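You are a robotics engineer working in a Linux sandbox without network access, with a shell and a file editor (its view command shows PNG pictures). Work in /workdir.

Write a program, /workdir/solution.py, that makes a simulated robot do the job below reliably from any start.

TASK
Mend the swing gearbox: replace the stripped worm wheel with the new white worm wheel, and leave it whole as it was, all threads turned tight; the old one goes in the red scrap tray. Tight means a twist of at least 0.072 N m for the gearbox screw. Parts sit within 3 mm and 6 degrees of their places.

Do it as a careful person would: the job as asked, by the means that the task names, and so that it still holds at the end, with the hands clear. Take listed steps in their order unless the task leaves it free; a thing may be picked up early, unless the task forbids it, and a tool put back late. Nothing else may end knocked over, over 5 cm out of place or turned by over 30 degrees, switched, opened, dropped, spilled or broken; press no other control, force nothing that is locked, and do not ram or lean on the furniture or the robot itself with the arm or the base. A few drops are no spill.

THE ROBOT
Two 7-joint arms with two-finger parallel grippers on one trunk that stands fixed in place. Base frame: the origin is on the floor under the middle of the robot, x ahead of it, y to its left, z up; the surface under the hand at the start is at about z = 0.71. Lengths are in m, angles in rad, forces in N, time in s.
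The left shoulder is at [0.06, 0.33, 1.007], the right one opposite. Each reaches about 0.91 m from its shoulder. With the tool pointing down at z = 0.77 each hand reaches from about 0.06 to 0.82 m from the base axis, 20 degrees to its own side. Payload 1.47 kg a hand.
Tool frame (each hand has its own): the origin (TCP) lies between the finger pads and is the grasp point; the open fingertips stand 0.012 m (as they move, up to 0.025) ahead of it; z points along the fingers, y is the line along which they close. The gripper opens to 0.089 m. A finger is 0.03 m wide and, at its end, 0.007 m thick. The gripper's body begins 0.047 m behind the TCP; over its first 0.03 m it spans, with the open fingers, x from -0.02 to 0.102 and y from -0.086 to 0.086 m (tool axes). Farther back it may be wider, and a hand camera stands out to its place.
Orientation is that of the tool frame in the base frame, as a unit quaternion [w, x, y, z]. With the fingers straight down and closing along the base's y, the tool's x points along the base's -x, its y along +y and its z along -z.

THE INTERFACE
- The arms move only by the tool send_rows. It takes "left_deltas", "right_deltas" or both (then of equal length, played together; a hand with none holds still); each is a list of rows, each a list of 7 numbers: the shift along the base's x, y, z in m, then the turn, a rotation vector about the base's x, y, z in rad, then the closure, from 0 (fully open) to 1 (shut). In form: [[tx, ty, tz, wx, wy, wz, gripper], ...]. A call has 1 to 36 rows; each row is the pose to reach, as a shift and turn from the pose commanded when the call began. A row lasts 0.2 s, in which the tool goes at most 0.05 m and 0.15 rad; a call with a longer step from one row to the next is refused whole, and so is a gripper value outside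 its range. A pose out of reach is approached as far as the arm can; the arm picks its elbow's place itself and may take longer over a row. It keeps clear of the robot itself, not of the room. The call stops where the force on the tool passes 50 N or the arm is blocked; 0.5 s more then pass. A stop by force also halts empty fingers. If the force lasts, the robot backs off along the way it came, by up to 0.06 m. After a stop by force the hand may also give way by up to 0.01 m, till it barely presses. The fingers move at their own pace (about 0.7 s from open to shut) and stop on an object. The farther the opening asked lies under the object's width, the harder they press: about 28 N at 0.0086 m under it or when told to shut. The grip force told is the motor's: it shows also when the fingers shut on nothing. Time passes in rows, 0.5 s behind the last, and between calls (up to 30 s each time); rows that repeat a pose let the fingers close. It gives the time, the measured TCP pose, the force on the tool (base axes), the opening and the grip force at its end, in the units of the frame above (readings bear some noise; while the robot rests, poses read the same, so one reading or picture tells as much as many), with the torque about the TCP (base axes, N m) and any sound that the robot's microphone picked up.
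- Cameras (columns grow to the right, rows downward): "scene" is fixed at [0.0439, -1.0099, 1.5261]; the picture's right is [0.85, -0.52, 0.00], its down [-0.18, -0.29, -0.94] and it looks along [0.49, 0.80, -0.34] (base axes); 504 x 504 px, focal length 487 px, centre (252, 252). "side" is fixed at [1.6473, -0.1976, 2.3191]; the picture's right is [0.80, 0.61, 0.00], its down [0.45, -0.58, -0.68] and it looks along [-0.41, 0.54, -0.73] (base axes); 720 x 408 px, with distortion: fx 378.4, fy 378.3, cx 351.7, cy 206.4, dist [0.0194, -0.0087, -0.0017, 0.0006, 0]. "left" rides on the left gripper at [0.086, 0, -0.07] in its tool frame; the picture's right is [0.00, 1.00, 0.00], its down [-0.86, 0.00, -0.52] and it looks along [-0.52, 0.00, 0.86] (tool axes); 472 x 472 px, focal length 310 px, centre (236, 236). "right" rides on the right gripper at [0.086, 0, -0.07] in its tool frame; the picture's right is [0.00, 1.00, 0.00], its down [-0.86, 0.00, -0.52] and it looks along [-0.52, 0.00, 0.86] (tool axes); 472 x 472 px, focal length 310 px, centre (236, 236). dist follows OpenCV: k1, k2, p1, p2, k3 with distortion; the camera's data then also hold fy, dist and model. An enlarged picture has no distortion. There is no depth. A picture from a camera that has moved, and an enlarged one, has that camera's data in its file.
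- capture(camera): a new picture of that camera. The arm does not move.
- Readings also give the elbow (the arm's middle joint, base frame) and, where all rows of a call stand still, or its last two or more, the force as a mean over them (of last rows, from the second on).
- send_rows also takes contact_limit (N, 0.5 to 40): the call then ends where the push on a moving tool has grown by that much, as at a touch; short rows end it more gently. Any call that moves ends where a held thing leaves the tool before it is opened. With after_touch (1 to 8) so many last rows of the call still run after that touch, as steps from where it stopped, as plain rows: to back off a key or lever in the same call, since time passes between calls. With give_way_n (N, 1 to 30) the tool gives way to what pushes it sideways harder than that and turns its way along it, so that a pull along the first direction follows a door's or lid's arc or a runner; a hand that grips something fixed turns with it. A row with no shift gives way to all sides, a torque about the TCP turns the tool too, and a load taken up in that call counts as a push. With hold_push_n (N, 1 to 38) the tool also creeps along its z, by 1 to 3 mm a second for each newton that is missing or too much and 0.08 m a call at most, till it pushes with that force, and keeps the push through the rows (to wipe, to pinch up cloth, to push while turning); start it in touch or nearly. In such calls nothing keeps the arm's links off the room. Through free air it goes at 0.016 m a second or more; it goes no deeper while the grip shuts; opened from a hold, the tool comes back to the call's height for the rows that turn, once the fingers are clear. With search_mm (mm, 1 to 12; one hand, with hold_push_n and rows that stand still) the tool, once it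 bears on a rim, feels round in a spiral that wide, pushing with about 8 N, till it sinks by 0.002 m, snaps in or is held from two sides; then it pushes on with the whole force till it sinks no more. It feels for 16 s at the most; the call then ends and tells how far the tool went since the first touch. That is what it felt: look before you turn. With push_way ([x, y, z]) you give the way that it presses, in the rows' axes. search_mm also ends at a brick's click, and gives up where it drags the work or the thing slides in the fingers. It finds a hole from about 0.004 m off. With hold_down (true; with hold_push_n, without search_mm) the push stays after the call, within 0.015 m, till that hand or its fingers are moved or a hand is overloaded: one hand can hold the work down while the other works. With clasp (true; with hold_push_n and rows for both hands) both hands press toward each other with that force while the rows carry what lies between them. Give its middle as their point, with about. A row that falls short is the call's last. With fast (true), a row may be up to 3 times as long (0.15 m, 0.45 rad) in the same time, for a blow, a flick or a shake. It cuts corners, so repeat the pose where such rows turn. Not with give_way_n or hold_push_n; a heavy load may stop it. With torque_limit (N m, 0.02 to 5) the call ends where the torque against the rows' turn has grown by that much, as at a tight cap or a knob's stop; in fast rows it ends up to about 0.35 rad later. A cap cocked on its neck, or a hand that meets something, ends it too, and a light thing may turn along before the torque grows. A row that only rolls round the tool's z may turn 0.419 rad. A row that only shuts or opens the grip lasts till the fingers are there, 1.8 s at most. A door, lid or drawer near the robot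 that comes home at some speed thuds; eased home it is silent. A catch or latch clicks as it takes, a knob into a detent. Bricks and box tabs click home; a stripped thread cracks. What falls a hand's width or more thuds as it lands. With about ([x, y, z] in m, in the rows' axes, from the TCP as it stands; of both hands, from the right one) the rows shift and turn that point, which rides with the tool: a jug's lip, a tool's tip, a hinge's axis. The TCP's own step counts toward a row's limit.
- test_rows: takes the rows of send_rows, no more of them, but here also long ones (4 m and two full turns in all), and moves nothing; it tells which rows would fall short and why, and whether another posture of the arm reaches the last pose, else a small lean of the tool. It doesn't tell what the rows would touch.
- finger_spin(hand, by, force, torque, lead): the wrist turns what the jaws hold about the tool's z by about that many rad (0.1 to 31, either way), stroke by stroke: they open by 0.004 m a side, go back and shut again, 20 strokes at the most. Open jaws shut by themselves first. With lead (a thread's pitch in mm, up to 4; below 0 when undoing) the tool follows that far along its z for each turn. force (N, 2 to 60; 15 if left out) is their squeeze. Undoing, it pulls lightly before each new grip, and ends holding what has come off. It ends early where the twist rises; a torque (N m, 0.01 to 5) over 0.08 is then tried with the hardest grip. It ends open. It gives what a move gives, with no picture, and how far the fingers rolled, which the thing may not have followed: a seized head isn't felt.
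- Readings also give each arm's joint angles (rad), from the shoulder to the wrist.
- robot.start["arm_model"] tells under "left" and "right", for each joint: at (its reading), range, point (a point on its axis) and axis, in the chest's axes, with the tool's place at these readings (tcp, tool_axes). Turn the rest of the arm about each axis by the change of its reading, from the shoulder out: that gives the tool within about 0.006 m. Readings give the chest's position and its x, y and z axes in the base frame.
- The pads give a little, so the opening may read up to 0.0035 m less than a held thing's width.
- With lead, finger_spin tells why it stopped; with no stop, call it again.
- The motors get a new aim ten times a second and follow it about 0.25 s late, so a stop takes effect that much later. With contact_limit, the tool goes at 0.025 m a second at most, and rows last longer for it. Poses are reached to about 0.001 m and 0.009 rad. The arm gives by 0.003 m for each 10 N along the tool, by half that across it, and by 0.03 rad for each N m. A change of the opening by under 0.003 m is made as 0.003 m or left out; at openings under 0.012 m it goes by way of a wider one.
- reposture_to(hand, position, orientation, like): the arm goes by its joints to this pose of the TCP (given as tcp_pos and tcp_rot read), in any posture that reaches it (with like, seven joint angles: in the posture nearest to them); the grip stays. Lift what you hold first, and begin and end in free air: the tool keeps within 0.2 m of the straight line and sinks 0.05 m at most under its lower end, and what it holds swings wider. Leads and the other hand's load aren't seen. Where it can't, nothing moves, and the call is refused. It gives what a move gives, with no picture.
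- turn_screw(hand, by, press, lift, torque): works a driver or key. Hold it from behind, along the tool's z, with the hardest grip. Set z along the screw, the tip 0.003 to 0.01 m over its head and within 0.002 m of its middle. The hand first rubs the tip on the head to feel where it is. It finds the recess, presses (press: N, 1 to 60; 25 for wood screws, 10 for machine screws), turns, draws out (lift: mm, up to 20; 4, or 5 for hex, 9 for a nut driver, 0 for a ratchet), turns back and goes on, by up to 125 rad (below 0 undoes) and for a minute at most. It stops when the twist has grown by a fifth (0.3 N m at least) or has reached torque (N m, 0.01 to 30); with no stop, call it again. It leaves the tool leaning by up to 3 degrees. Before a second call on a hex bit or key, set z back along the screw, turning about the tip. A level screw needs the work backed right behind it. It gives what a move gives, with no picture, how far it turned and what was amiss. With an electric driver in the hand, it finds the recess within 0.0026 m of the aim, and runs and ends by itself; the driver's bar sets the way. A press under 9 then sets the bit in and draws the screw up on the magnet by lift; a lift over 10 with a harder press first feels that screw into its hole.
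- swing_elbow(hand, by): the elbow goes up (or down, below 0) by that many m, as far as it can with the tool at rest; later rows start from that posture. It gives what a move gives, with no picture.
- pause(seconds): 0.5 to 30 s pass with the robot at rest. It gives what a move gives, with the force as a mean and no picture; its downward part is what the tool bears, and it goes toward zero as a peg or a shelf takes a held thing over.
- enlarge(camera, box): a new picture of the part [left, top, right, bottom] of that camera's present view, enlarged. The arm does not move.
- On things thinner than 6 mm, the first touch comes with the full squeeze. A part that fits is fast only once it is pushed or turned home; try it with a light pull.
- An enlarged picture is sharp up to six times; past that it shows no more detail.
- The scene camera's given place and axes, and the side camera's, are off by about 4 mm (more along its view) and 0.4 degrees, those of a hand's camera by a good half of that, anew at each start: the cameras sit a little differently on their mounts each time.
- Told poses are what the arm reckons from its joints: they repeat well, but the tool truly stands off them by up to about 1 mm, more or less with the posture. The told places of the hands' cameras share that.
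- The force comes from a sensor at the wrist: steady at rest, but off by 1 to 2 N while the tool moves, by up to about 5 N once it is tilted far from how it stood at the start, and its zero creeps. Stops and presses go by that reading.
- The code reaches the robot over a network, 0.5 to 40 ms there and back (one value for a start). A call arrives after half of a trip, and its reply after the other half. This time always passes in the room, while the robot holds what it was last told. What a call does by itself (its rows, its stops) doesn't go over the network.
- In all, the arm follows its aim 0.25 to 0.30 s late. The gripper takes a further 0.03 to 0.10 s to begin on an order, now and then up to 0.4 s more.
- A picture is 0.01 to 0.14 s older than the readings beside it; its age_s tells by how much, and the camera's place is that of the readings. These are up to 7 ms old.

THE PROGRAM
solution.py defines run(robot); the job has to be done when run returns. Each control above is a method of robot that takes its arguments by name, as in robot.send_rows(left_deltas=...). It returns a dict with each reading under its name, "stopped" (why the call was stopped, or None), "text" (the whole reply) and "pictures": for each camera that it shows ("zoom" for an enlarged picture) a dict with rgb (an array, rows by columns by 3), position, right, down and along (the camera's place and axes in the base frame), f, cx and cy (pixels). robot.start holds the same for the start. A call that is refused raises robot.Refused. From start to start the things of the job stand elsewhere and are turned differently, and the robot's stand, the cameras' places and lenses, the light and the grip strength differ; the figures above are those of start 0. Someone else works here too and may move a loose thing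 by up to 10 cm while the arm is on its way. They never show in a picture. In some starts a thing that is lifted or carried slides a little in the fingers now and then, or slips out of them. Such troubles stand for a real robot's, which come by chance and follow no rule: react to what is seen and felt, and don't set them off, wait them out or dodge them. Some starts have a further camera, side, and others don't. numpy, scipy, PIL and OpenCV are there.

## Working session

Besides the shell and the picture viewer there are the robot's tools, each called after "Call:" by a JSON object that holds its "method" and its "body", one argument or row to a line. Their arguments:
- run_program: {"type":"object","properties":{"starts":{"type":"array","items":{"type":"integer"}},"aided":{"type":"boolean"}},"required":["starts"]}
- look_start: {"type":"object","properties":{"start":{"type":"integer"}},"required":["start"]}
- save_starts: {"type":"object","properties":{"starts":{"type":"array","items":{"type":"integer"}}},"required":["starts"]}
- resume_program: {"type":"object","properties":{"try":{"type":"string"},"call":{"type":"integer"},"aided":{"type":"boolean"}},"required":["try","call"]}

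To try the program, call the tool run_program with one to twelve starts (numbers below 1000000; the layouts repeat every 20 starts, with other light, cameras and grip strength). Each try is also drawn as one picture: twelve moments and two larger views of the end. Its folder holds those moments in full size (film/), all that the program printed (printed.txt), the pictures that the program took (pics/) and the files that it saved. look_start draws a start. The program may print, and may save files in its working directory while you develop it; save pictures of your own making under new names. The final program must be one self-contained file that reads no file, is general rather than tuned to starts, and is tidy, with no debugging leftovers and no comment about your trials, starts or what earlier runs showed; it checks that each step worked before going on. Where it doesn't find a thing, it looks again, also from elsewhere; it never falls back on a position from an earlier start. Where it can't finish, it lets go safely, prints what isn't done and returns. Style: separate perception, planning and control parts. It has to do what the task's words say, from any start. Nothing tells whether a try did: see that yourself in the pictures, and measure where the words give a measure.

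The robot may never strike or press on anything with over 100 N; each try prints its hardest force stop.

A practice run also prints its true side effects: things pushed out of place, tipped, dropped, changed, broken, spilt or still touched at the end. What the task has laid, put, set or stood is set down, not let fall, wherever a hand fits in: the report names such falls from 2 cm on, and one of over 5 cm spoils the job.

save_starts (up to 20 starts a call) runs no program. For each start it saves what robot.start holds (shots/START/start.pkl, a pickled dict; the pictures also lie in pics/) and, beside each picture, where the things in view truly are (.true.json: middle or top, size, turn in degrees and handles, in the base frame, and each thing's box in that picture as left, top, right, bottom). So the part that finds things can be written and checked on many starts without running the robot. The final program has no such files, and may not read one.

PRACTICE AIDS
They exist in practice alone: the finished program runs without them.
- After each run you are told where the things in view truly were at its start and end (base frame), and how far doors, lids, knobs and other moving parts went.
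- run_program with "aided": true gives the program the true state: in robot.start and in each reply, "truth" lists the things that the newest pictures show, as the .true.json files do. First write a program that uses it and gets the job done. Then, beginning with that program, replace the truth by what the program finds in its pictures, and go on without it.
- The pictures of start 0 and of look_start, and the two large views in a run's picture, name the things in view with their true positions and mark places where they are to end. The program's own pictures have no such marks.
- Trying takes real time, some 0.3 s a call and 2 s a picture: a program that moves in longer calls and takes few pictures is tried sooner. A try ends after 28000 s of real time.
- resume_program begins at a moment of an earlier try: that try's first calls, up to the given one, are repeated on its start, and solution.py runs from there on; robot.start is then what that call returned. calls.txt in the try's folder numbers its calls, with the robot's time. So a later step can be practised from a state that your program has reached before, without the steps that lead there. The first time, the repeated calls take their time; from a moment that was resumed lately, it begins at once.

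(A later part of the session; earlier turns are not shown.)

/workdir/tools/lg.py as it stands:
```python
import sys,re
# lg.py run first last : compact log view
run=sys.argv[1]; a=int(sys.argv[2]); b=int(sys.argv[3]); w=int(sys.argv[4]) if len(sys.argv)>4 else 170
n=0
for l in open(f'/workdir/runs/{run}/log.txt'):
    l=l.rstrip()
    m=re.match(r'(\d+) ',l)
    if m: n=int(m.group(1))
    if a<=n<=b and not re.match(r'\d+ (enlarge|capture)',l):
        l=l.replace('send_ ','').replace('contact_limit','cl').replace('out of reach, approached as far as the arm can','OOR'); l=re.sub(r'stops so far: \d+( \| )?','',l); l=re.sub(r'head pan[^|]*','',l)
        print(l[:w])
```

```bash
cd /workdir; for d in runs/021_*; do echo $d $(tail -2 $d/printed.txt | tr '\n' ' '); done; grep -n "put_on" runs/021_start104/log.txt | head -3; python tools/lg.py 021_start104 175 420 140 | grep -v "n=24" | grep -v "^## truth" | head -230
```

```text
runs/021_start100 at call 338 traced>tighten_screws>measure_tip[stripped wheel] Not finished: the screwdriver's tip is not to be seen.
runs/021_start101 at call 128 traced>take_off>touch[cover] Not finished: the cover does not come off.
runs/021_start102 at call 366 traced>tighten_screws>measure_tip[stripped wheel] Not finished: the screwdriver's tip is not to be seen.
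runs/021_start103 at call 113 traced>take_off>touch[cover] Not finished: the cover does not come off.
runs/021_start104 at call 325 traced>tighten_screws>measure_tip[stripped wheel] Not finished: the screwdriver's tip is not to be seen.
runs/021_start105 at call 114 traced>take_off>touch[cover] Not finished: the cover does not come off.
runs/021_start106 at call 305 traced>run_down_screws>spin[stripped wheel] Not finished: the right arm stopped in row 18 (right hand): the force on the tool passed its limit at 50 N (the readings are from after the stop); the commanded pose is now the measured one.
runs/021_start108 at call 146 traced>set_down>travel[stripped wheel] Not finished: the right arm does not reach [0.385 0.125 0.781].
runs/021_start109 at call 326 traced>tighten_screws>measure_tip[stripped wheel] Not finished: the screwdriver's tip is not to be seen.
runs/021_start110 at call 199 traced>put_on>touch[white wheel] Not finished: the white wheel does not go down to its seat.
runs/021_start111 at call 211 traced>put_on>stay[white wheel] Not finished: the white wheel does not go down to its seat.
runs/021_start112 at call 332 traced>tighten_screws>measure_tip[stripped wheel] Not finished: the screwdriver's tip is not to be seen.
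447:>> traced>put_on>inspect>travel[white wheel]
449:>> traced>put_on>inspect[white wheel]
453:>> traced>put_on[white wheel]
175 385 l 0.5189 0.1432 0.9108 F -0.1 0.3 0.5 Tz 0.02 o 0.0308 J 0.0 1.0 -2.48 n=2 , the hardest at 50 N
>> traced>scrap_old_wheel>rest[stripped wheel]
176 388 l 0.3297 0.4498 0.9997 F 0.4 0.3 0.2 Tz 0.0 o 0.0308 J -0.2 1.3 -1.27 n=13 , the hardest at 50 N
177 390 repos l 0.3299 0.4495 1.0003 F 0.0 0.4 0.7 Tz 0.01 o 0.0308 J -0.0 1.3 0.01 position=[0.33, 0.45, 1.0] orientation=[np.float64(0.0),
>> traced>pick_up>locate>search>travel[white wheel]
178 394 r 0.4854 -0.2851 1.03 F -0.2 0.1 0.8 Tz 0.0 o 0.0308 J -0.1 1.3 -2.37 n=14 , the hardest at 50 N
>> traced>pick_up>locate>search[white wheel]
## find_part [(([ 0.5299, -0.2817,0.754 ]), 1.3556410074234009), (([ 0.4911, -0.1292,0.754 ]), 1.0045387744903564), (([ 0.7382, -0.2419,0.75
>> traced>pick_up>locate>search>recognise[white wheel]
## find_part [(([ 0.5297, -0.2813,0.754 ]), 1.6125574111938477)]
>> traced>pick_up>locate>sight>travel[white wheel]
181 396 r 0.5301 -0.3416 0.8336 F -0.4 0.0 0.7 Tz 0.0 o 0.0308 J 0.2 0.7 -2.69 n=8 , the hardest at 50 N
>> traced>pick_up>locate>sight[white wheel]
## find_part [(([ 0.5288, -0.2824,0.754 ]), 1.6512725353240967)]
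>> traced>pick_up>locate>sight>travel[white wheel]
183 398 r 0.53 -0.2808 0.8337 F -0.1 0.0 0.8 Tz 0.0 o 0.0308 J 0.1 0.7 -2.56 n=4 , the hardest at 50 N
>> traced>pick_up>locate>sight[white wheel]
## find_part [(([ 0.5294, -0.2822,0.754 ]), 1.7803401947021484)]
## crossing [ 0.5293 -0.28230.7535]
>> traced>pick_up>grasp[white wheel]
185 399 r 0.53 -0.2831 0.7902 F -0.2 0.1 0.6 Tz 0.01 o 0.0308 J 0.2 0.6 -2.62 n=2 , the hardest at 50 N
>> traced>pick_up>grasp>touch[white wheel]
186 401 r 0.5297 -0.2821 0.7635 F -0.2 0.1 0.7 Tz 0.01 o 0.0308 J 0.3 0.6 -2.64 n=1 cl=4 , the hardest at 50 N
>> traced>pick_up>grasp>grip>stay[white wheel]
187 402 r 0.5298 -0.2821 0.7635 F -0.2 0.1 0.8 Tz 0.0 o 0.0148 J 0.3 0.6 -2.64 n=3 , the hardest at 50 N
>> traced>pick_up>grasp>check_hold[white wheel]
## find_part [(([ 0.5296, -0.2823,0.7537]), 1.315885066986084)]
## check_hold 0.00025455844122709766
>> traced>pick_up>rise[white wheel]
189 403 r 0.5291 -0.2824 0.7887 F -0.2 0.1 0.5 Tz 0.0 o 0.0148 J 0.2 0.6 -2.61 n=3 , the hardest at 50 N
>> traced>pick_up>check_hold[white wheel]
## find_part [(([ 0.5288, -0.2822,0.7789]), 1.2744355201721191)]
## check_hold 0.000402492235949893
>> traced>put_on>inspect>travel[white wheel]
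191 406 r 0.4548 -0.1495 0.9151 F -0.2 0.0 0.6 Tz -0.01 o 0.0148 J -0.0 0.9 -1.0 n=11 , the hardest at 50 N
>> traced>put_on>inspect[white wheel]
## find_pattern Pattern(centre=([ 0.4603, -0.1024]), axis=np.float64(1.4414224231612602), places=([[ 0.4334, -0.0686], [ 0.4257, -0.1281], [
>> traced>put_on[white wheel]
193 408 r 0.4604 -0.1021 0.8869 F -0.2 0.1 0.6 Tz -0.01 o 0.0148 J 0.0 0.9 -0.94 n=2 , the hardest at 50 N
>> traced>put_on>check_hold[white wheel]
## find_part [(([ 0.4599, -0.1019,0.8771]), 0.7123867273330688)]
## check_hold 0.0005692099788302938
>> traced>put_on[white wheel]
195 408 r 0.4604 -0.1026 0.8725 F -0.3 0.1 0.4 Tz 0.0 o 0.0148 J 0.0 0.8 -0.95 n=1 , the hardest at 50 N
>> traced>put_on>touch[white wheel]
196 412 r 0.4606 -0.1025 0.7994 F 0.0 0.1 1.0 Tz 0.0 o 0.0148 J 0.1 0.6 -1.02 n=2 cl=4 , the hardest at 50 N | stopped in row 2 (right hand)
>> traced>put_on>check_hold[white wheel]
## find_part [(([ 0.4642, -0.105 ,0.7896]), 0.44316911697387695)]
## check_hold None
>> traced>put_on>grip>stay[white wheel]
198 414 r 0.4606 -0.1025 0.7994 F -0.2 0.0 0.7 Tz 0.0 o 0.0304 J 0.1 0.6 -1.02 n=3 , the hardest at 50 N
>> traced>put_on>rise[white wheel]
199 415 r 0.4601 -0.1025 0.91 F -0.7 0.4 -0.4 Tz -0.01 o 0.0304 J 0.0 0.9 -0.93 n=3 , the hardest at 50 N
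>> traced>pick_up>locate>sight>travel[collar]
200 417 r 0.3777 -0.2058 0.7998 F -0.2 0.1 0.5 Tz 0.0 o 0.0344 J -0.1 0.5 -1.02 n=8 , the hardest at 50 N
>> traced>pick_up>locate>sight[collar]
## find_part [(([ 0.3772, -0.2058,0.72]), 1.5994703769683838)]
>> traced>pick_up>grasp[collar]
202 418 r 0.3769 -0.2058 0.7565 F -0.3 0.2 0.6 Tz 0.01 o 0.0344 J 0.1 0.4 -1.11 n=2 , the hardest at 50 N
>> traced>pick_up>grasp>touch[collar]
203 420 r 0.3774 -0.2055 0.7366 F -0.2 0.2 0.8 Tz -0.01 o 0.0344 J 0.2 0.3 -1.19 n=1 cl=4 , the hardest at 50 N
>> traced>pick_up>grasp>grip>stay[collar]
204 421 r 0.3775 -0.2055 0.7366 F -1.0 -0.3 3.1 Tz 0.0 o 0.0188 J 0.2 0.3 -1.19 n=3 , the hardest at 50 N
>> traced>pick_up>grasp>check_hold[collar]
## find_part [(([ 0.377 , -0.2055,0.7206]), 1.1902151107788086)]
## check_hold 0.0005400000000000404
>> traced>pick_up>rise[collar]
206 422 r 0.3772 -0.206 0.7613 F -0.1 0.1 0.3 Tz 0.0 o 0.0188 J 0.0 0.4 -1.1 n=3 , the hardest at 50 N
>> traced>pick_up>check_hold[collar]
## find_part [(([ 0.3776, -0.2049,0.7453]), 0.8910504579544067)]
## check_hold 0.0011384199576606052
>> traced>put_on>inspect>travel[collar]
208 424 r 0.4547 -0.1496 0.9143 F -0.1 0.0 0.3 Tz 0.01 o 0.0188 J -0.0 0.9 -1.0 n=8 , the hardest at 50 N
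>> traced>put_on>inspect[collar]
## find_pattern Pattern(centre=([ 0.4599, -0.1024]), axis=np.float64(1.441422423165526), places=([[ 0.433 , -0.0686], [ 0.4253, -0.1281], [ 
>> traced>put_on[collar]
210 426 r 0.46 -0.1019 0.8673 F 0.1 0.1 0.4 Tz 0.0 o 0.0188 J 0.0 0.8 -0.96 n=2 , the hardest at 50 N
>> traced>put_on>check_hold[collar]
## find_part [(([ 0.4595, -0.1008,0.8513]), 1.0041953325271606)]
## check_hold 0.0012074767078499025
>> traced>put_on[collar]
212 426 r 0.4596 -0.1025 0.8533 F 0.2 -0.2 0.3 Tz 0.01 o 0.0188 J 0.1 0.8 -0.97 n=1 , the hardest at 50 N
>> traced>put_on>touch[collar]
213 429 r 0.4606 -0.1019 0.8162 F -0.1 0.2 1.4 Tz -0.01 o 0.0188 J 0.1 0.7 -1.0 n=2 cl=4 , the hardest at 50 N | stopped in row 2 (right han
>> traced>put_on>check_hold[collar]
## find_part [(([ 0.4603, -0.1016,0.8002]), 0.7936859130859375)]
## check_hold 0.0005091168824543327
>> traced>put_on>grip>stay[collar]
215 430 r 0.4596 -0.1029 0.8165 F 0.0 0.1 0.6 Tz 0.0 o 0.0348 J 0.1 0.7 -1.0 n=3 , the hardest at 50 N
>> traced>put_on>rise[collar]
216 431 r 0.46 -0.1027 0.9097 F -0.8 0.2 0.3 Tz -0.01 o 0.0348 J 0.0 0.9 -0.93 n=3 , the hardest at 50 N
>> traced>locate>sight>travel[cover]
217 434 r 0.3165 -0.1021 0.8214 F -0.1 0.1 0.9 Tz -0.01 o 0.0428 J -0.0 0.6 -0.68 n=8 , the hardest at 50 N
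>> traced>locate>sight[cover]
## find_part [(([ 0.317 , -0.1021,0.741 ]), 1.895728349685669)]
>> traced[stripped wheel]
## find_pattern Pattern(centre=([ 0.3171, -0.1019]), axis=np.float64(1.431377223852604), places=([[ 0.2905, -0.0678], [ 0.2823, -0.1273], [ 
>> traced>pick_up>locate>sight>travel[cover]
220 435 r 0.3174 -0.1021 0.8212 F -0.1 0.1 0.8 Tz -0.01 o 0.0428 J -0.0 0.6 -0.68 n=3 , the hardest at 50 N
>> traced>pick_up>locate>sight[cover]
## find_part [(([ 0.3167, -0.1019,0.741 ]), 1.9008142948150635)]
>> traced>pick_up>grasp[cover]
222 436 r 0.3168 -0.1022 0.7779 F -0.2 0.2 0.6 Tz 0.0 o 0.0428 J -0.0 0.4 -0.71 n=2 , the hardest at 50 N
>> traced>pick_up>grasp>touch[cover]
223 438 r 0.317 -0.1021 0.7492 F -0.2 0.1 0.6 Tz 0.0 o 0.0428 J 0.0 0.3 -0.74 n=1 cl=4 , the hardest at 50 N
>> traced>pick_up>grasp>grip>stay[cover]
224 440 r 0.3168 -0.1022 0.7491 F 0.0 0.2 0.7 Tz -0.01 o 0.0268 J 0.0 0.3 -0.75 n=3 , the hardest at 50 N
>> traced>pick_up>grasp>check_hold[cover]
## find_part [(([ 0.3165, -0.1013,0.7413]), 1.741586446762085)]
## check_hold 0.0009693296652842112
>> traced>pick_up>rise[cover]
226 441 r 0.3161 -0.1022 0.774 F -0.2 0.1 0.0 Tz 0.0 o 0.0268 J -0.0 0.4 -0.72 n=3 , the hardest at 50 N
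>> traced>pick_up>check_hold[cover]
## find_part [(([ 0.3158, -0.1013,0.7662]), 1.6890103816986084)]
## check_hold 0.0009693296652841983
>> traced>put_on>inspect>travel[cover]
228 443 r 0.4543 -0.1497 0.9146 F -0.5 0.2 0.0 Tz -0.01 o 0.0268 J -0.0 0.9 -1.0 n=9 , the hardest at 50 N
>> traced>put_on>inspect[cover]
## find_pattern Pattern(centre=([ 0.4604, -0.1023]), axis=np.float64(1.4381225494297851), places=([[ 0.4336, -0.0686], [ 0.4256, -0.1279], [
>> traced>put_on[cover]
230 444 r 0.4603 -0.1016 0.88 F 0.0 0.2 0.1 Tz 0.0 o 0.0268 J 0.0 0.8 -0.96 n=2 , the hardest at 50 N
>> traced>put_on>check_hold[cover]
## find_part [(([ 0.4603, -0.1008,0.8722]), 1.5351635217666626)]
## check_hold 0.0007199999999999984
>> traced>put_on[cover]
232 445 r 0.4603 -0.1024 0.8652 F -0.1 0.1 0.2 Tz 0.0 o 0.0268 J 0.0 0.8 -0.96 n=1 , the hardest at 50 N
>> traced>put_on>touch[cover]
233 448 r 0.4607 -0.1027 0.8121 F 0.2 0.0 0.7 Tz 0.01 o 0.0268 J 0.1 0.7 -1.0 n=2 cl=4 , the hardest at 50 N | stopped in row 2 (right hand)
>> traced>put_on>check_hold[cover]
## find_part [(([ 0.4605, -0.1015,0.8043]), 0.37994006276130676)]
## check_hold None
>> traced>put_on>grip>stay[cover]
235 450 r 0.4606 -0.1027 0.8121 F 0.0 0.2 0.7 Tz 0.0 o 0.0428 J 0.1 0.7 -1.0 n=3 , the hardest at 50 N
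>> traced>put_on>rise[cover]
236 451 r 0.4596 -0.1028 0.9106 F -0.1 -0.2 1.0 Tz 0.0 o 0.0428 J 0.0 0.9 -0.93 n=3 , the hardest at 50 N
>> traced>run_down_screws>inspect>travel[stripped wheel]
237 452 r 0.4541 -0.1496 0.9145 F 0.2 0.1 0.6 Tz -0.01 o 0.0428 J -0.0 0.9 -0.99 n=4 , the hardest at 50 N
>> traced>run_down_screws>inspect[stripped wheel]
## find_pattern Pattern(centre=([ 0.4603, -0.1022]), axis=np.float64(1.44422848437993), places=([[ 0.4334, -0.0686], [ 0.4259, -0.1281], [ 0
>> traced>run_down_screws>spin>travel[stripped wheel]
239 455 r 0.4338 -0.068 0.8217 F 0.3 0.3 0.7 Tz -0.01 o 0.0156 J 0.1 0.7 -2.3 n=9 , the hardest at 50 N
>> traced>run_down_screws>spin>touch[stripped wheel]
240 457 r 0.4332 -0.0686 0.8017 F 0.0 0.0 1.4 Tz -0.01 o 0.0156 J 0.1 0.6 -2.33 n=1 cl=3 , the hardest at 50 N | stopped in row 1 (right han
>> traced>run_down_screws>spin[stripped wheel]
241 458 r 0.4333 -0.0686 0.8024 F 0.0 0.1 0.6 Tz 0.0 o 0.0156 J 0.1 0.6 -2.33 n=1 , the hardest at 50 N
242 461 r 0.4337 -0.0686 0.8021 F 0.5 -0.2 0.8 Tz -0.01 o 0.0087 J 0.5 0.7 1.88 n=14 , the hardest at 50 N
251 513 r 0.4342 -0.0687 0.8045 F -0.3 0.3 1.2 Tz -0.01 o 0.0 J 0.1 0.6 -0.94 n=18 , the hardest at 50 N | stopped in row 12 (right hand): t
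>> traced>run_down_screws>spin>grip>stay[stripped wheel]
252 514 r 0.4342 -0.0687 0.8044 F -0.1 0.0 0.5 Tz -0.01 o 0.016 J 0.1 0.6 -0.94 n=3 , the hardest at 50 N
>> traced>run_down_screws>feel_head>rise[stripped wheel]
253 515 r 0.4345 -0.0691 0.8205 F -0.1 0.1 0.6 Tz -0.02 o 0.016 J 0.1 0.7 -0.93 n=1 , the hardest at 50 N
>> traced>run_down_screws>feel_head>grip>stay[stripped wheel]
254 516 r 0.4347 -0.0692 0.8214 F 0.0 0.0 0.6 Tz -0.02 o 0.0 J 0.1 0.7 -0.93 n=3 , the hardest at 50 N
>> traced>run_down_screws>feel_head>touch[stripped wheel]
255 518 r 0.434 -0.069 0.8046 F -0.1 0.1 1.0 Tz 0.0 o 0.0 J 0.1 0.6 -0.94 n=1 cl=2 , the hardest at 50 N | stopped in row 1 (right hand): to
>> traced>run_down_screws>feel_head>rise[stripped wheel]
256 519 r 0.4335 -0.0685 0.8211 F -0.1 0.2 0.6 Tz 0.0 o 0.0 J 0.1 0.7 -0.92 n=1 , the hardest at 50 N
## feel_head -0.000500000000000056
>> traced>run_down_screws>inspect>travel[stripped wheel]
257 521 r 0.4546 -0.1499 0.9142 F -0.1 0.3 0.5 Tz -0.01 o 0.0 J -0.0 0.9 -0.99 n=7 , the hardest at 50 N
>> traced>run_down_screws>inspect[stripped wheel]
## find_pattern Pattern(centre=([ 0.4603, -0.1032]), axis=np.float64(1.4389318441502477), places=([[ 0.4336, -0.0692], [ 0.4253, -0.129 ], [
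>> traced>run_down_screws>spin>travel[stripped wheel]
259 523 r 0.4254 -0.1285 0.8215 F -0.2 0.0 0.4 Tz 0.0 o 0.016 J 0.0 0.7 -2.28 n=8 , the hardest at 50 N
>> traced>run_down_screws>spin>touch[stripped wheel]
260 525 r 0.4258 -0.1284 0.8015 F 0.0 -0.1 1.2 Tz 0.0 o 0.016 J 0.1 0.6 -2.31 n=1 cl=3 , the hardest at 50 N | stopped in row 1 (right hand)
>> traced>run_down_screws>spin[stripped wheel]
261 526 r 0.4257 -0.1286 0.8024 F -0.1 0.2 0.5 Tz 0.0 o 0.016 J 0.1 0.6 -2.31 n=1 , the hardest at 50 N
262 529 r 0.4259 -0.1283 0.8021 F 0.0 2.9 0.5 Tz 0.0 o 0.0087 J 0.2 0.6 2.08 n=14 , the hardest at 50 N
271 583 r 0.4253 -0.1287 0.8018 F -0.5 -1.7 1.3 Tz 0.07 o 0.0087 J 0.1 0.6 2.15 n=19 , the hardest at 50 N
>> traced>run_down_screws>spin>grip>stay[stripped wheel]
272 584 r 0.4253 -0.1284 0.8019 F -0.1 0.1 0.5 Tz 0.0 o 0.0163 J 0.1 0.6 2.15 n=3 , the hardest at 50 N
>> traced>run_down_screws>feel_head>rise[stripped wheel]
273 585 r 0.4251 -0.1288 0.8211 F 0.0 0.3 0.5 Tz -0.01 o 0.0163 J 0.1 0.6 2.2 n=1 , the hardest at 50 N
>> traced>run_down_screws>feel_head>grip>stay[stripped wheel]
274 586 r 0.4251 -0.1289 0.8211 F -0.1 0.2 0.4 Tz -0.01 o 0.0 J 0.1 0.6 2.2 n=3 , the hardest at 50 N
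>> traced>run_down_screws>feel_head>touch[stripped wheel]
275 588 r 0.4254 -0.1286 0.8045 F -0.1 0.2 1.3 Tz 0.0 o 0.0 J 0.2 0.6 2.14 n=1 cl=2 , the hardest at 50 N | stopped in row 1 (right hand): t
>> traced>run_down_screws>feel_head>rise[stripped wheel]
276 589 r 0.4257 -0.1291 0.8209 F -0.2 0.2 0.6 Tz -0.01 o 0.0 J 0.1 0.6 2.18 n=1 , the hardest at 50 N
## feel_head -0.0006000000000000449
>> traced>run_down_screws>inspect>travel[stripped wheel]
277 592 r 0.4539 -0.1503 0.9158 F -0.1 0.2 0.5 Tz -0.01 o 0.0 J -0.2 1.0 -0.89 n=13 , the hardest at 50 N
>> traced>run_down_screws>inspect[stripped wheel]
## find_pattern Pattern(centre=([ 0.4603, -0.104 ]), axis=np.float64(1.4375726527173176), places=([[ 0.433 , -0.0702], [ 0.4258, -0.1292], [
>> traced>run_down_screws>spin>travel[stripped wheel]
279 595 r 0.4874 -0.1379 0.8203 F -0.1 0.2 0.6 Tz 0.0 o 0.016 J -0.5 0.8 -1.85 n=8 , the hardest at 50 N
>> traced>run_down_screws>spin>touch[stripped wheel]
280 596 r 0.4875 -0.1378 0.8018 F -0.4 0.0 1.5 Tz -0.01 o 0.016 J -0.6 0.8 -1.83 n=1 cl=3 , the hardest at 50 N | stopped in row 1 (right ha
>> traced>run_down_screws>spin[stripped wheel]
281 597 r 0.4874 -0.1387 0.8027 F -0.2 0.1 0.5 Tz -0.01 o 0.016 J -0.6 0.8 -1.83 n=1 , the hardest at 50 N
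282 601 r 0.4872 -0.1369 0.8024 F -0.3 4.3 0.5 Tz -0.01 o 0.0087 J -0.4 0.7 2.55 n=14 , the hardest at 50 N
>> traced>run_down_screws>spin>grip>stay[stripped wheel]
292 657 r 0.4881 -0.1388 0.8049 F 0.0 0.0 0.3 Tz -0.01 o 0.016 J -1.1 1.1 -0.7 n=3 , the hardest at 50 N
>> traced>run_down_screws>feel_head>rise[stripped wheel]
293 658 r 0.4875 -0.1391 0.8209 F 0.1 0.2 0.3 Tz -0.01 o 0.016 J -1.0 1.1 -0.72 n=1 , the hardest at 50 N
>> traced>run_down_screws>feel_head>grip>stay[stripped wheel]
294 660 r 0.4875 -0.1391 0.8209 F -0.1 0.2 0.2 Tz -0.01 o 0.0 J -1.0 1.1 -0.72 n=3 , the hardest at 50 N
>> traced>run_down_screws>feel_head>touch[stripped wheel]
295 661 r 0.4872 -0.1385 0.8048 F 0.0 0.3 1.1 Tz -0.01 o 0.0 J -1.1 1.1 -0.7 n=1 cl=2 , the hardest at 50 N | stopped in row 1 (right hand):
>> traced>run_down_screws>feel_head>rise[stripped wheel]
296 662 r 0.4877 -0.139 0.8209 F -0.1 0.2 0.1 Tz -0.01 o 0.0 J -1.0 1.1 -0.72 n=1 , the hardest at 50 N
## feel_head -0.000300000000000078
>> traced>tighten_screws>inspect>travel[stripped wheel]
297 664 r 0.4543 -0.1513 0.9143 F 0.1 0.2 0.3 Tz -0.01 o 0.0 J -0.8 1.2 -0.42 n=7 , the hardest at 50 N
>> traced>tighten_screws>inspect[stripped wheel]
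## find_pattern Pattern(centre=([ 0.4592, -0.1044]), axis=np.float64(1.4394902978025577), places=([[ 0.4323, -0.0705], [ 0.4245, -0.13], [ 0
>> traced>tighten_screws>fetch_driver>sight_driver>travel[stripped wheel]
299 667 r 0.4645 -0.2081 0.8763 F -0.3 0.2 0.0 Tz -0.01 o 0.0521 J -0.1 0.8 1.97 n=11 , the hardest at 50 N
>> traced>tighten_screws>fetch_driver>sight_driver[stripped wheel]
## find_driver Driver(butt=([ 0.4668, -0.1848]), direction=-1.5748308968177611)
>> traced>tighten_screws>fetch_driver>left_to_handover>travel[stripped wheel]
301 670 l 0.4003 0.1794 1.0195 F 0.1 0.8 0.2 Tz 0.01 o 0.0597 J 0.4 1.3 1.65 n=11 , the hardest at 50 N
>> traced>tighten_screws>fetch_driver>left_to_handover[stripped wheel]
302 673 l 0.4003 0.0807 0.9995 F 0.6 0.8 0.0 Tz -0.08 o 0.0597 J 1.6 1.6 0.59 n=12 , the hardest at 50 N
>> traced>tighten_screws>fetch_driver>sight_driver>travel[stripped wheel]
303 674 r 0.4666 -0.2065 0.8768 F 0.1 0.1 0.3 Tz -0.02 o 0.0521 J -0.1 0.8 1.97 n=3 , the hardest at 50 N
>> traced>tighten_screws>fetch_driver>sight_driver[stripped wheel]
## find_driver Driver(butt=([ 0.4668, -0.1848]), direction=-1.574775304885354)
>> traced>tighten_screws>fetch_driver[stripped wheel]
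305 676 r 0.4676 -0.2064 0.7868 F 0.5 0.0 0.6 Tz 0.01 o 0.0521 J 0.5 0.6 1.49 n=3 , the hardest at 50 N
>> traced>tighten_screws>fetch_driver>touch[stripped wheel]
306 678 r 0.4666 -0.2067 0.7463 F -0.1 0.0 0.2 Tz -0.02 o 0.0521 J 0.7 0.6 1.38 n=2 cl=4 , the hardest at 50 N
>> traced>tighten_screws>fetch_driver>grip>stay[stripped wheel]
307 679 r 0.4666 -0.2066 0.7463 F -0.1 0.1 0.5 Tz -0.02 o 0.0333 J 0.7 0.5 1.38 n=3 , the hardest at 50 N
>> traced>tighten_screws>fetch_driver>rise[stripped wheel]
308 681 r 0.4663 -0.2071 0.7866 F 0.1 0.0 -0.4 Tz -0.02 o 0.0333 J 0.5 0.6 1.5 n=5 , the hardest at 50 N
>> traced>tighten_screws>fetch_driver[stripped wheel]
>> traced>tighten_screws>fetch_driver>travel[stripped wheel]
310 683 r 0.42 -0.27 0.9499 F 0.0 0.2 -0.6 Tz -0.01 o 0.0333 J -0.5 1.2 2.15 n=8 , the hardest at 50 N
```

```bash
cd /workdir; python tools/lg.py 021_start104 311 420 150 | sed 's/, the hardest at 50 N//' | grep -v "^>>" | head -40; grep -n "def tighten" -A48 src/job0.py | head -90; python tools/lg.py 021_start111 200 215 220
```

```text
311 686 r 0.4001 -0.0926 1.0693 F 0.1 -0.1 -0.4 Tz 0.0 o 0.0333 J 0.0 0.4 1.77 n=13 
## truth blue screwdriver [0.401, -0.085, 0.985] -83.0 86
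313 688 l 0.3998 -0.0199 0.9993 F -0.2 0.5 0.0 Tz 0.03 o 0.0597 J 1.8 1.4 0.58 n=3 
314 690 l 0.4001 -0.0718 0.9995 F 0.0 0.4 0.6 Tz 0.02 o 0.0597 J 1.9 1.3 0.56 n=2 cl=4 
315 692 l 0.4001 -0.0718 0.9995 F -0.2 0.5 0.6 Tz 0.07 o 0.0276 J 1.9 1.3 0.56 n=3 
316 693 r 0.4 -0.0927 1.0691 F 0.1 0.2 0.6 Tz 0.01 o 0.0553 J 0.0 0.4 1.77 n=3 
317 696 r 0.4001 -0.0796 1.06 F 0.0 0.1 0.4 Tz -0.01 o 0.0553 J -0.2 1.4 2.39 n=13 
318 698 r 0.4 -0.0797 1.06 F -0.5 0.0 0.3 Tz -0.01 o 0.0336 J -0.2 1.4 2.39 n=3 
319 700 l 0.4002 -0.0717 0.9994 F 0.2 0.5 0.4 Tz -0.03 o 0.0597 J 1.9 1.3 0.56 n=3 
320 702 l 0.3993 0.1608 0.9997 F -0.1 0.6 0.8 Tz 0.02 o 0.0597 J 1.4 1.7 0.59 n=6 
322 706 r 0.5012 -0.2847 0.9134 F 0.0 0.2 0.6 Tz -0.02 o 0.0329 J -1.1 1.5 -1.02 n=17 
323 707 r 0.5013 -0.2848 0.8957 F -0.4 -0.1 1.2 Tz -0.02 o 0.0329 J -1.1 1.5 -1.02 n=1 cl=2  | stopped in row 1 (right hand): tou
324 708 r 0.4947 -0.2662 0.956 F 0.0 -0.1 0.3 Tz -0.02 o 0.0329 J -1.0 1.6 -1.0 n=3 
## truth blue screwdriver [0.493, -0.261, 0.88] 109.0 86
## find_tip None
## FAILED Traceback (most recent call last):
  File "solution.py", line 1225, in traced
    try: body(self)
         ~~~~^^^^^^
  File "solution.py", line 1148, in run
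    self.tighten_screws()
    ~~~~~~~~~~~~~~~~~~~^^
  File "solution.py", line 1099, in tighten_screws
    if self.tighten(xy, self.measure_tip(heading), heading):
                        ~~~~~~~~~~~~~~~~^^^^^^^^^
  File "solution.py", line 1214, in wrapped
    r=fn(*a,**k); robot.note(name,str(r).replace('array','').replace('\n','').replace('  ','')[:260]); return r
  File "solution.py", line 1057, in measure_tip
    raise Unfinished("the screwdriver's tip is not to be seen")
<run_path>.Unfinished: the screwdriver's tip is not to be seen

## mount [-0.0013  0.0017  0.0007 -0.0013 -0.0011 -0.0004]
225:    def tighten(self, xy):
226-        R = self.right
227-        self.robot.note('tighten', xy)
228-        reach = np.linalg.norm(xy - R.shoulder)
229-        lean = lean_towards(R.azimuth(xy) + np.pi, max(0, reach - 0.68) / 0.42)
230-        z = tool_axes(0, lean)[:, 2]
231-        heading = R.azimuth(xy) + 0.5
232-        R.follow([R.waypoint(at(R.aim, max(R.aim[2], SPINDLE_TOP + 0.012 + TIP))), R.waypoint(at(xy, SPINDLE_TOP + 0.012) - TIP * z, heading, lean), R.waypoint(at(xy, HEAD_TOP + 0.025) - TIP * z, heading, lean)])
233-        zoom(self.robot, R, at(xy, HEAD_TOP + 0.012), 0.02, 'tip and head')
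234-        R.move(at(xy, HEAD_TOP + 0.005) - TIP * z); R.settle()
235-        zoom(self.robot, R, at(xy, HEAD_TOP), 0.02, 'tip over head')
236-        for _ in range(3):
237-            if R.act('turn_screw', by=20, press=10, lift=4, torque=0.12): break
238-        R.move(dwell=4, hold_push_n=10)
239-        for k in range(12):
240-            R.move(heading=R.heading - 0.1, dwell=2)
241-            if R.torque[2] > 0.17: break
242-        R.move(heading=R.heading + 0.04)
243-        R.move(at(R.aim, SPINDLE_TOP + 0.012 + TIP - 0.03), step=0.01)
244-
245-    def run(self):
246-        robot, L, R = self.robot, self.left, self.right
247-        T = {t['name']: t for t in robot.start['truth']}
248-        xy = lambda n: np.array(T[n]['centre'][:2])
249-        self.gearbox, axis = xy(COVER.name), np.radians(T['pedestal fan motor']['yaw']) + np.pi
250-        self.driver, self.driver_yaw = xy('blue screwdriver'), np.radians(T['blue screwdriver']['yaw'])
251-        board, tray, new = xy('gear board'), xy('red scrap tray'), xy(NEW.name)
252-        taken = []
253-        spot = {p: parking_spot(self.gearbox, axis, board, tray, taken, room, p is OLD) for p, room in ((COVER, 0.055), (COLLAR, 0.02), (KNOB, 0.02), (OLD, 0.02))}
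254-        robot.note('spots', [s.round(3) for s in spot.values()])
255-        L.travel([0.38, 0.22, 1.03], np.pi / 2, 1.0, gap=0)
256-        p = at(board + [-0.05, 0.05], 1.04); R.travel(p, R.nearest_heading(p, np.pi), 1.0, gap=0)
257-        robot.label = 'survey board'; robot.capture(camera='right')
258-        g = self.gearbox
259-        top = TABLE + KNOB.seat + KNOB.height
260-        for rel, hs in ((2.0, (0.15, 0.08)), (2.0 - np.pi, (0.08, 0.15))):
261-            for h in hs:
262-                R.travel(at(g, top + h), R.azimuth(g) + rel, 0, gap=0.04)
263-                r = zoom(robot, R, at(g, top - 0.03), 0.06, 'calibrate')
264-        t = truth(r, COVER.name)[0]; g = self.gearbox = np.array(t['centre'][:2])
265-        # hold the gearbox down and pull the knob
266-        side = float(np.clip(axis % (2 * np.pi) + np.pi / 2, np.radians(135), np.radians(165))) if axis % (2 * np.pi) < np.radians(115) else np.radians(190)
267-        self.take(R, KNOB, g, TABLE + KNOB.seat, heading=side + np.pi, radius=0.055)
268-        lean = lean_towards(side, np.radians(60)); heading = side - np.pi / 2
269-        tool_z = tool_axes(heading, lean)[:, 2]
270-        press = at(g + 0.028 * unit(side), PLATE_TOP + 0.006) - FINGERTIP * tool_z
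271-        L.move(press + at(0.08 * unit(side), 0.12) + [0, 0.08, 0], heading, lean)
272-        L.move(press + at(0.03 * unit(side), 0.03)); L.move(press + [0, 0, 0.008])
273-        L.move(press - [0, 0, 0.01], contact_limit=5)
200 413 r 0.3964 -0.1398 0.8864 F 0.0 -0.2 -0.2 Tz -0.02 o 0.0144 J -0.5 1.0 0.17 n=2
>> traced>put_on>check_hold[white wheel]
## truth white worm wheel [0.398, -0.138, 0.86] 89.0 12
## find_part [(([ 0.3965, -0.1399,0.8766]), 0.37371528148651123)]
## check_hold None
>> traced>put_on[white wheel]
202 414 r 0.3974 -0.1397 0.8732 F 0.3 -0.3 0.0 Tz -0.01 o 0.0144 J -0.6 0.9 0.17 n=1
>> traced>put_on>touch[white wheel]
203 415 r 0.3976 -0.14 0.8678 F 0.1 -0.8 1.4 Tz -0.02 o 0.0144 J -0.6 0.9 0.17 n=2 cl=4 stopped in row 1 (right hand): touch
204 416 r 0.3975 -0.14 0.8678 F -0.4 -0.9 1.2 Tz -0.02 o 0.0144 J -0.6 0.9 0.17 n=2 cl=4 stopped in row 1 (right hand): touch
>> traced>put_on>stay[white wheel]
205 429 r 0.4071 -0.1445 0.8625 F 2.5 -1.0 6.9 Tz -0.02 o 0.0144 J -0.6 0.9 0.15 n=11 hold_push_n=10 search_mm=3 the right tool went since the first touch: [0.0097, -0.0049, -0.0052]
>> traced>put_on>touch[white wheel]
206 430 r 0.407 -0.1444 0.862 F 0.0 -0.1 0.2 Tz -0.02 o 0.0144 J -0.6 0.9 0.14 n=2 cl=4 stopped in row 1 (right hand): touch
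>> traced>put_on>stay[white wheel]
207 436 r 0.4119 -0.148 0.839 F 0.8 -0.3 0.4 Tz -0.02 o 0.0144 J -0.6 0.8 0.12 n=11 hold_push_n=10 search_mm=3 the right tool went since the first touch: [0.0042, -0.0038, -0.0226] | stopped in row 11 (right hand): it sa
>> traced>put_on>touch[white wheel]
208 437 r 0.412 -0.1479 0.839 F 0.5 -0.4 1.0 Tz -0.02 o 0.0144 J -0.6 0.8 0.12 n=2 cl=4 stopped in row 1 (right hand): touch
>> traced>put_on>stay[white wheel]
209 443 r 0.419 -0.1432 0.8126 F 1.4 -0.4 0.7 Tz -0.02 o 0.0144 J -0.6 0.7 0.14 n=11 hold_push_n=10 search_mm=3 the right tool went since the first touch: [0.0055, 0.0035, -0.0252] | stopped in row 11 (right hand): it sa
>> traced>put_on>touch[white wheel]
210 444 r 0.419 -0.1432 0.8126 F 0.4 -0.7 1.0 Tz -0.03 o 0.0144 J -0.6 0.7 0.14 n=1 cl=4 stopped in row 1 (right hand): touch
>> traced>put_on>stay[white wheel]
211 461 r 0.4182 -0.1417 0.8123 F -2.9 -0.5 9.6 Tz -0.04 o 0.0144 J -0.5 0.7 0.07 n=11 hold_push_n=10 search_mm=3 the right tool went since the first touch: [-0.0013, 0.0008, -0.0003]
## FAILED Traceback (most recent call last):
  File "solution.py", line 1225, in traced
    try: body(self)
         ~~~~^^^^^^
  File "solution.py", line 1139, in run
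    self.put_on(NEW_WHEEL)
    ~~~~~~~~~~~^^^^^^^^^^^
  File "solution.py", line 876, in put_on
    raise Unfinished(f"the {part.name} does not go down to its seat")
<run_path>.Unfinished: the white wheel does not go down to its seat

>> traced
## truth white worm wheel [0.418, -0.14, 0.786] 92.0 1
## mount [ 0.0017  0.002  -0.0023 -0.0014  0.0013  0.0005]
```

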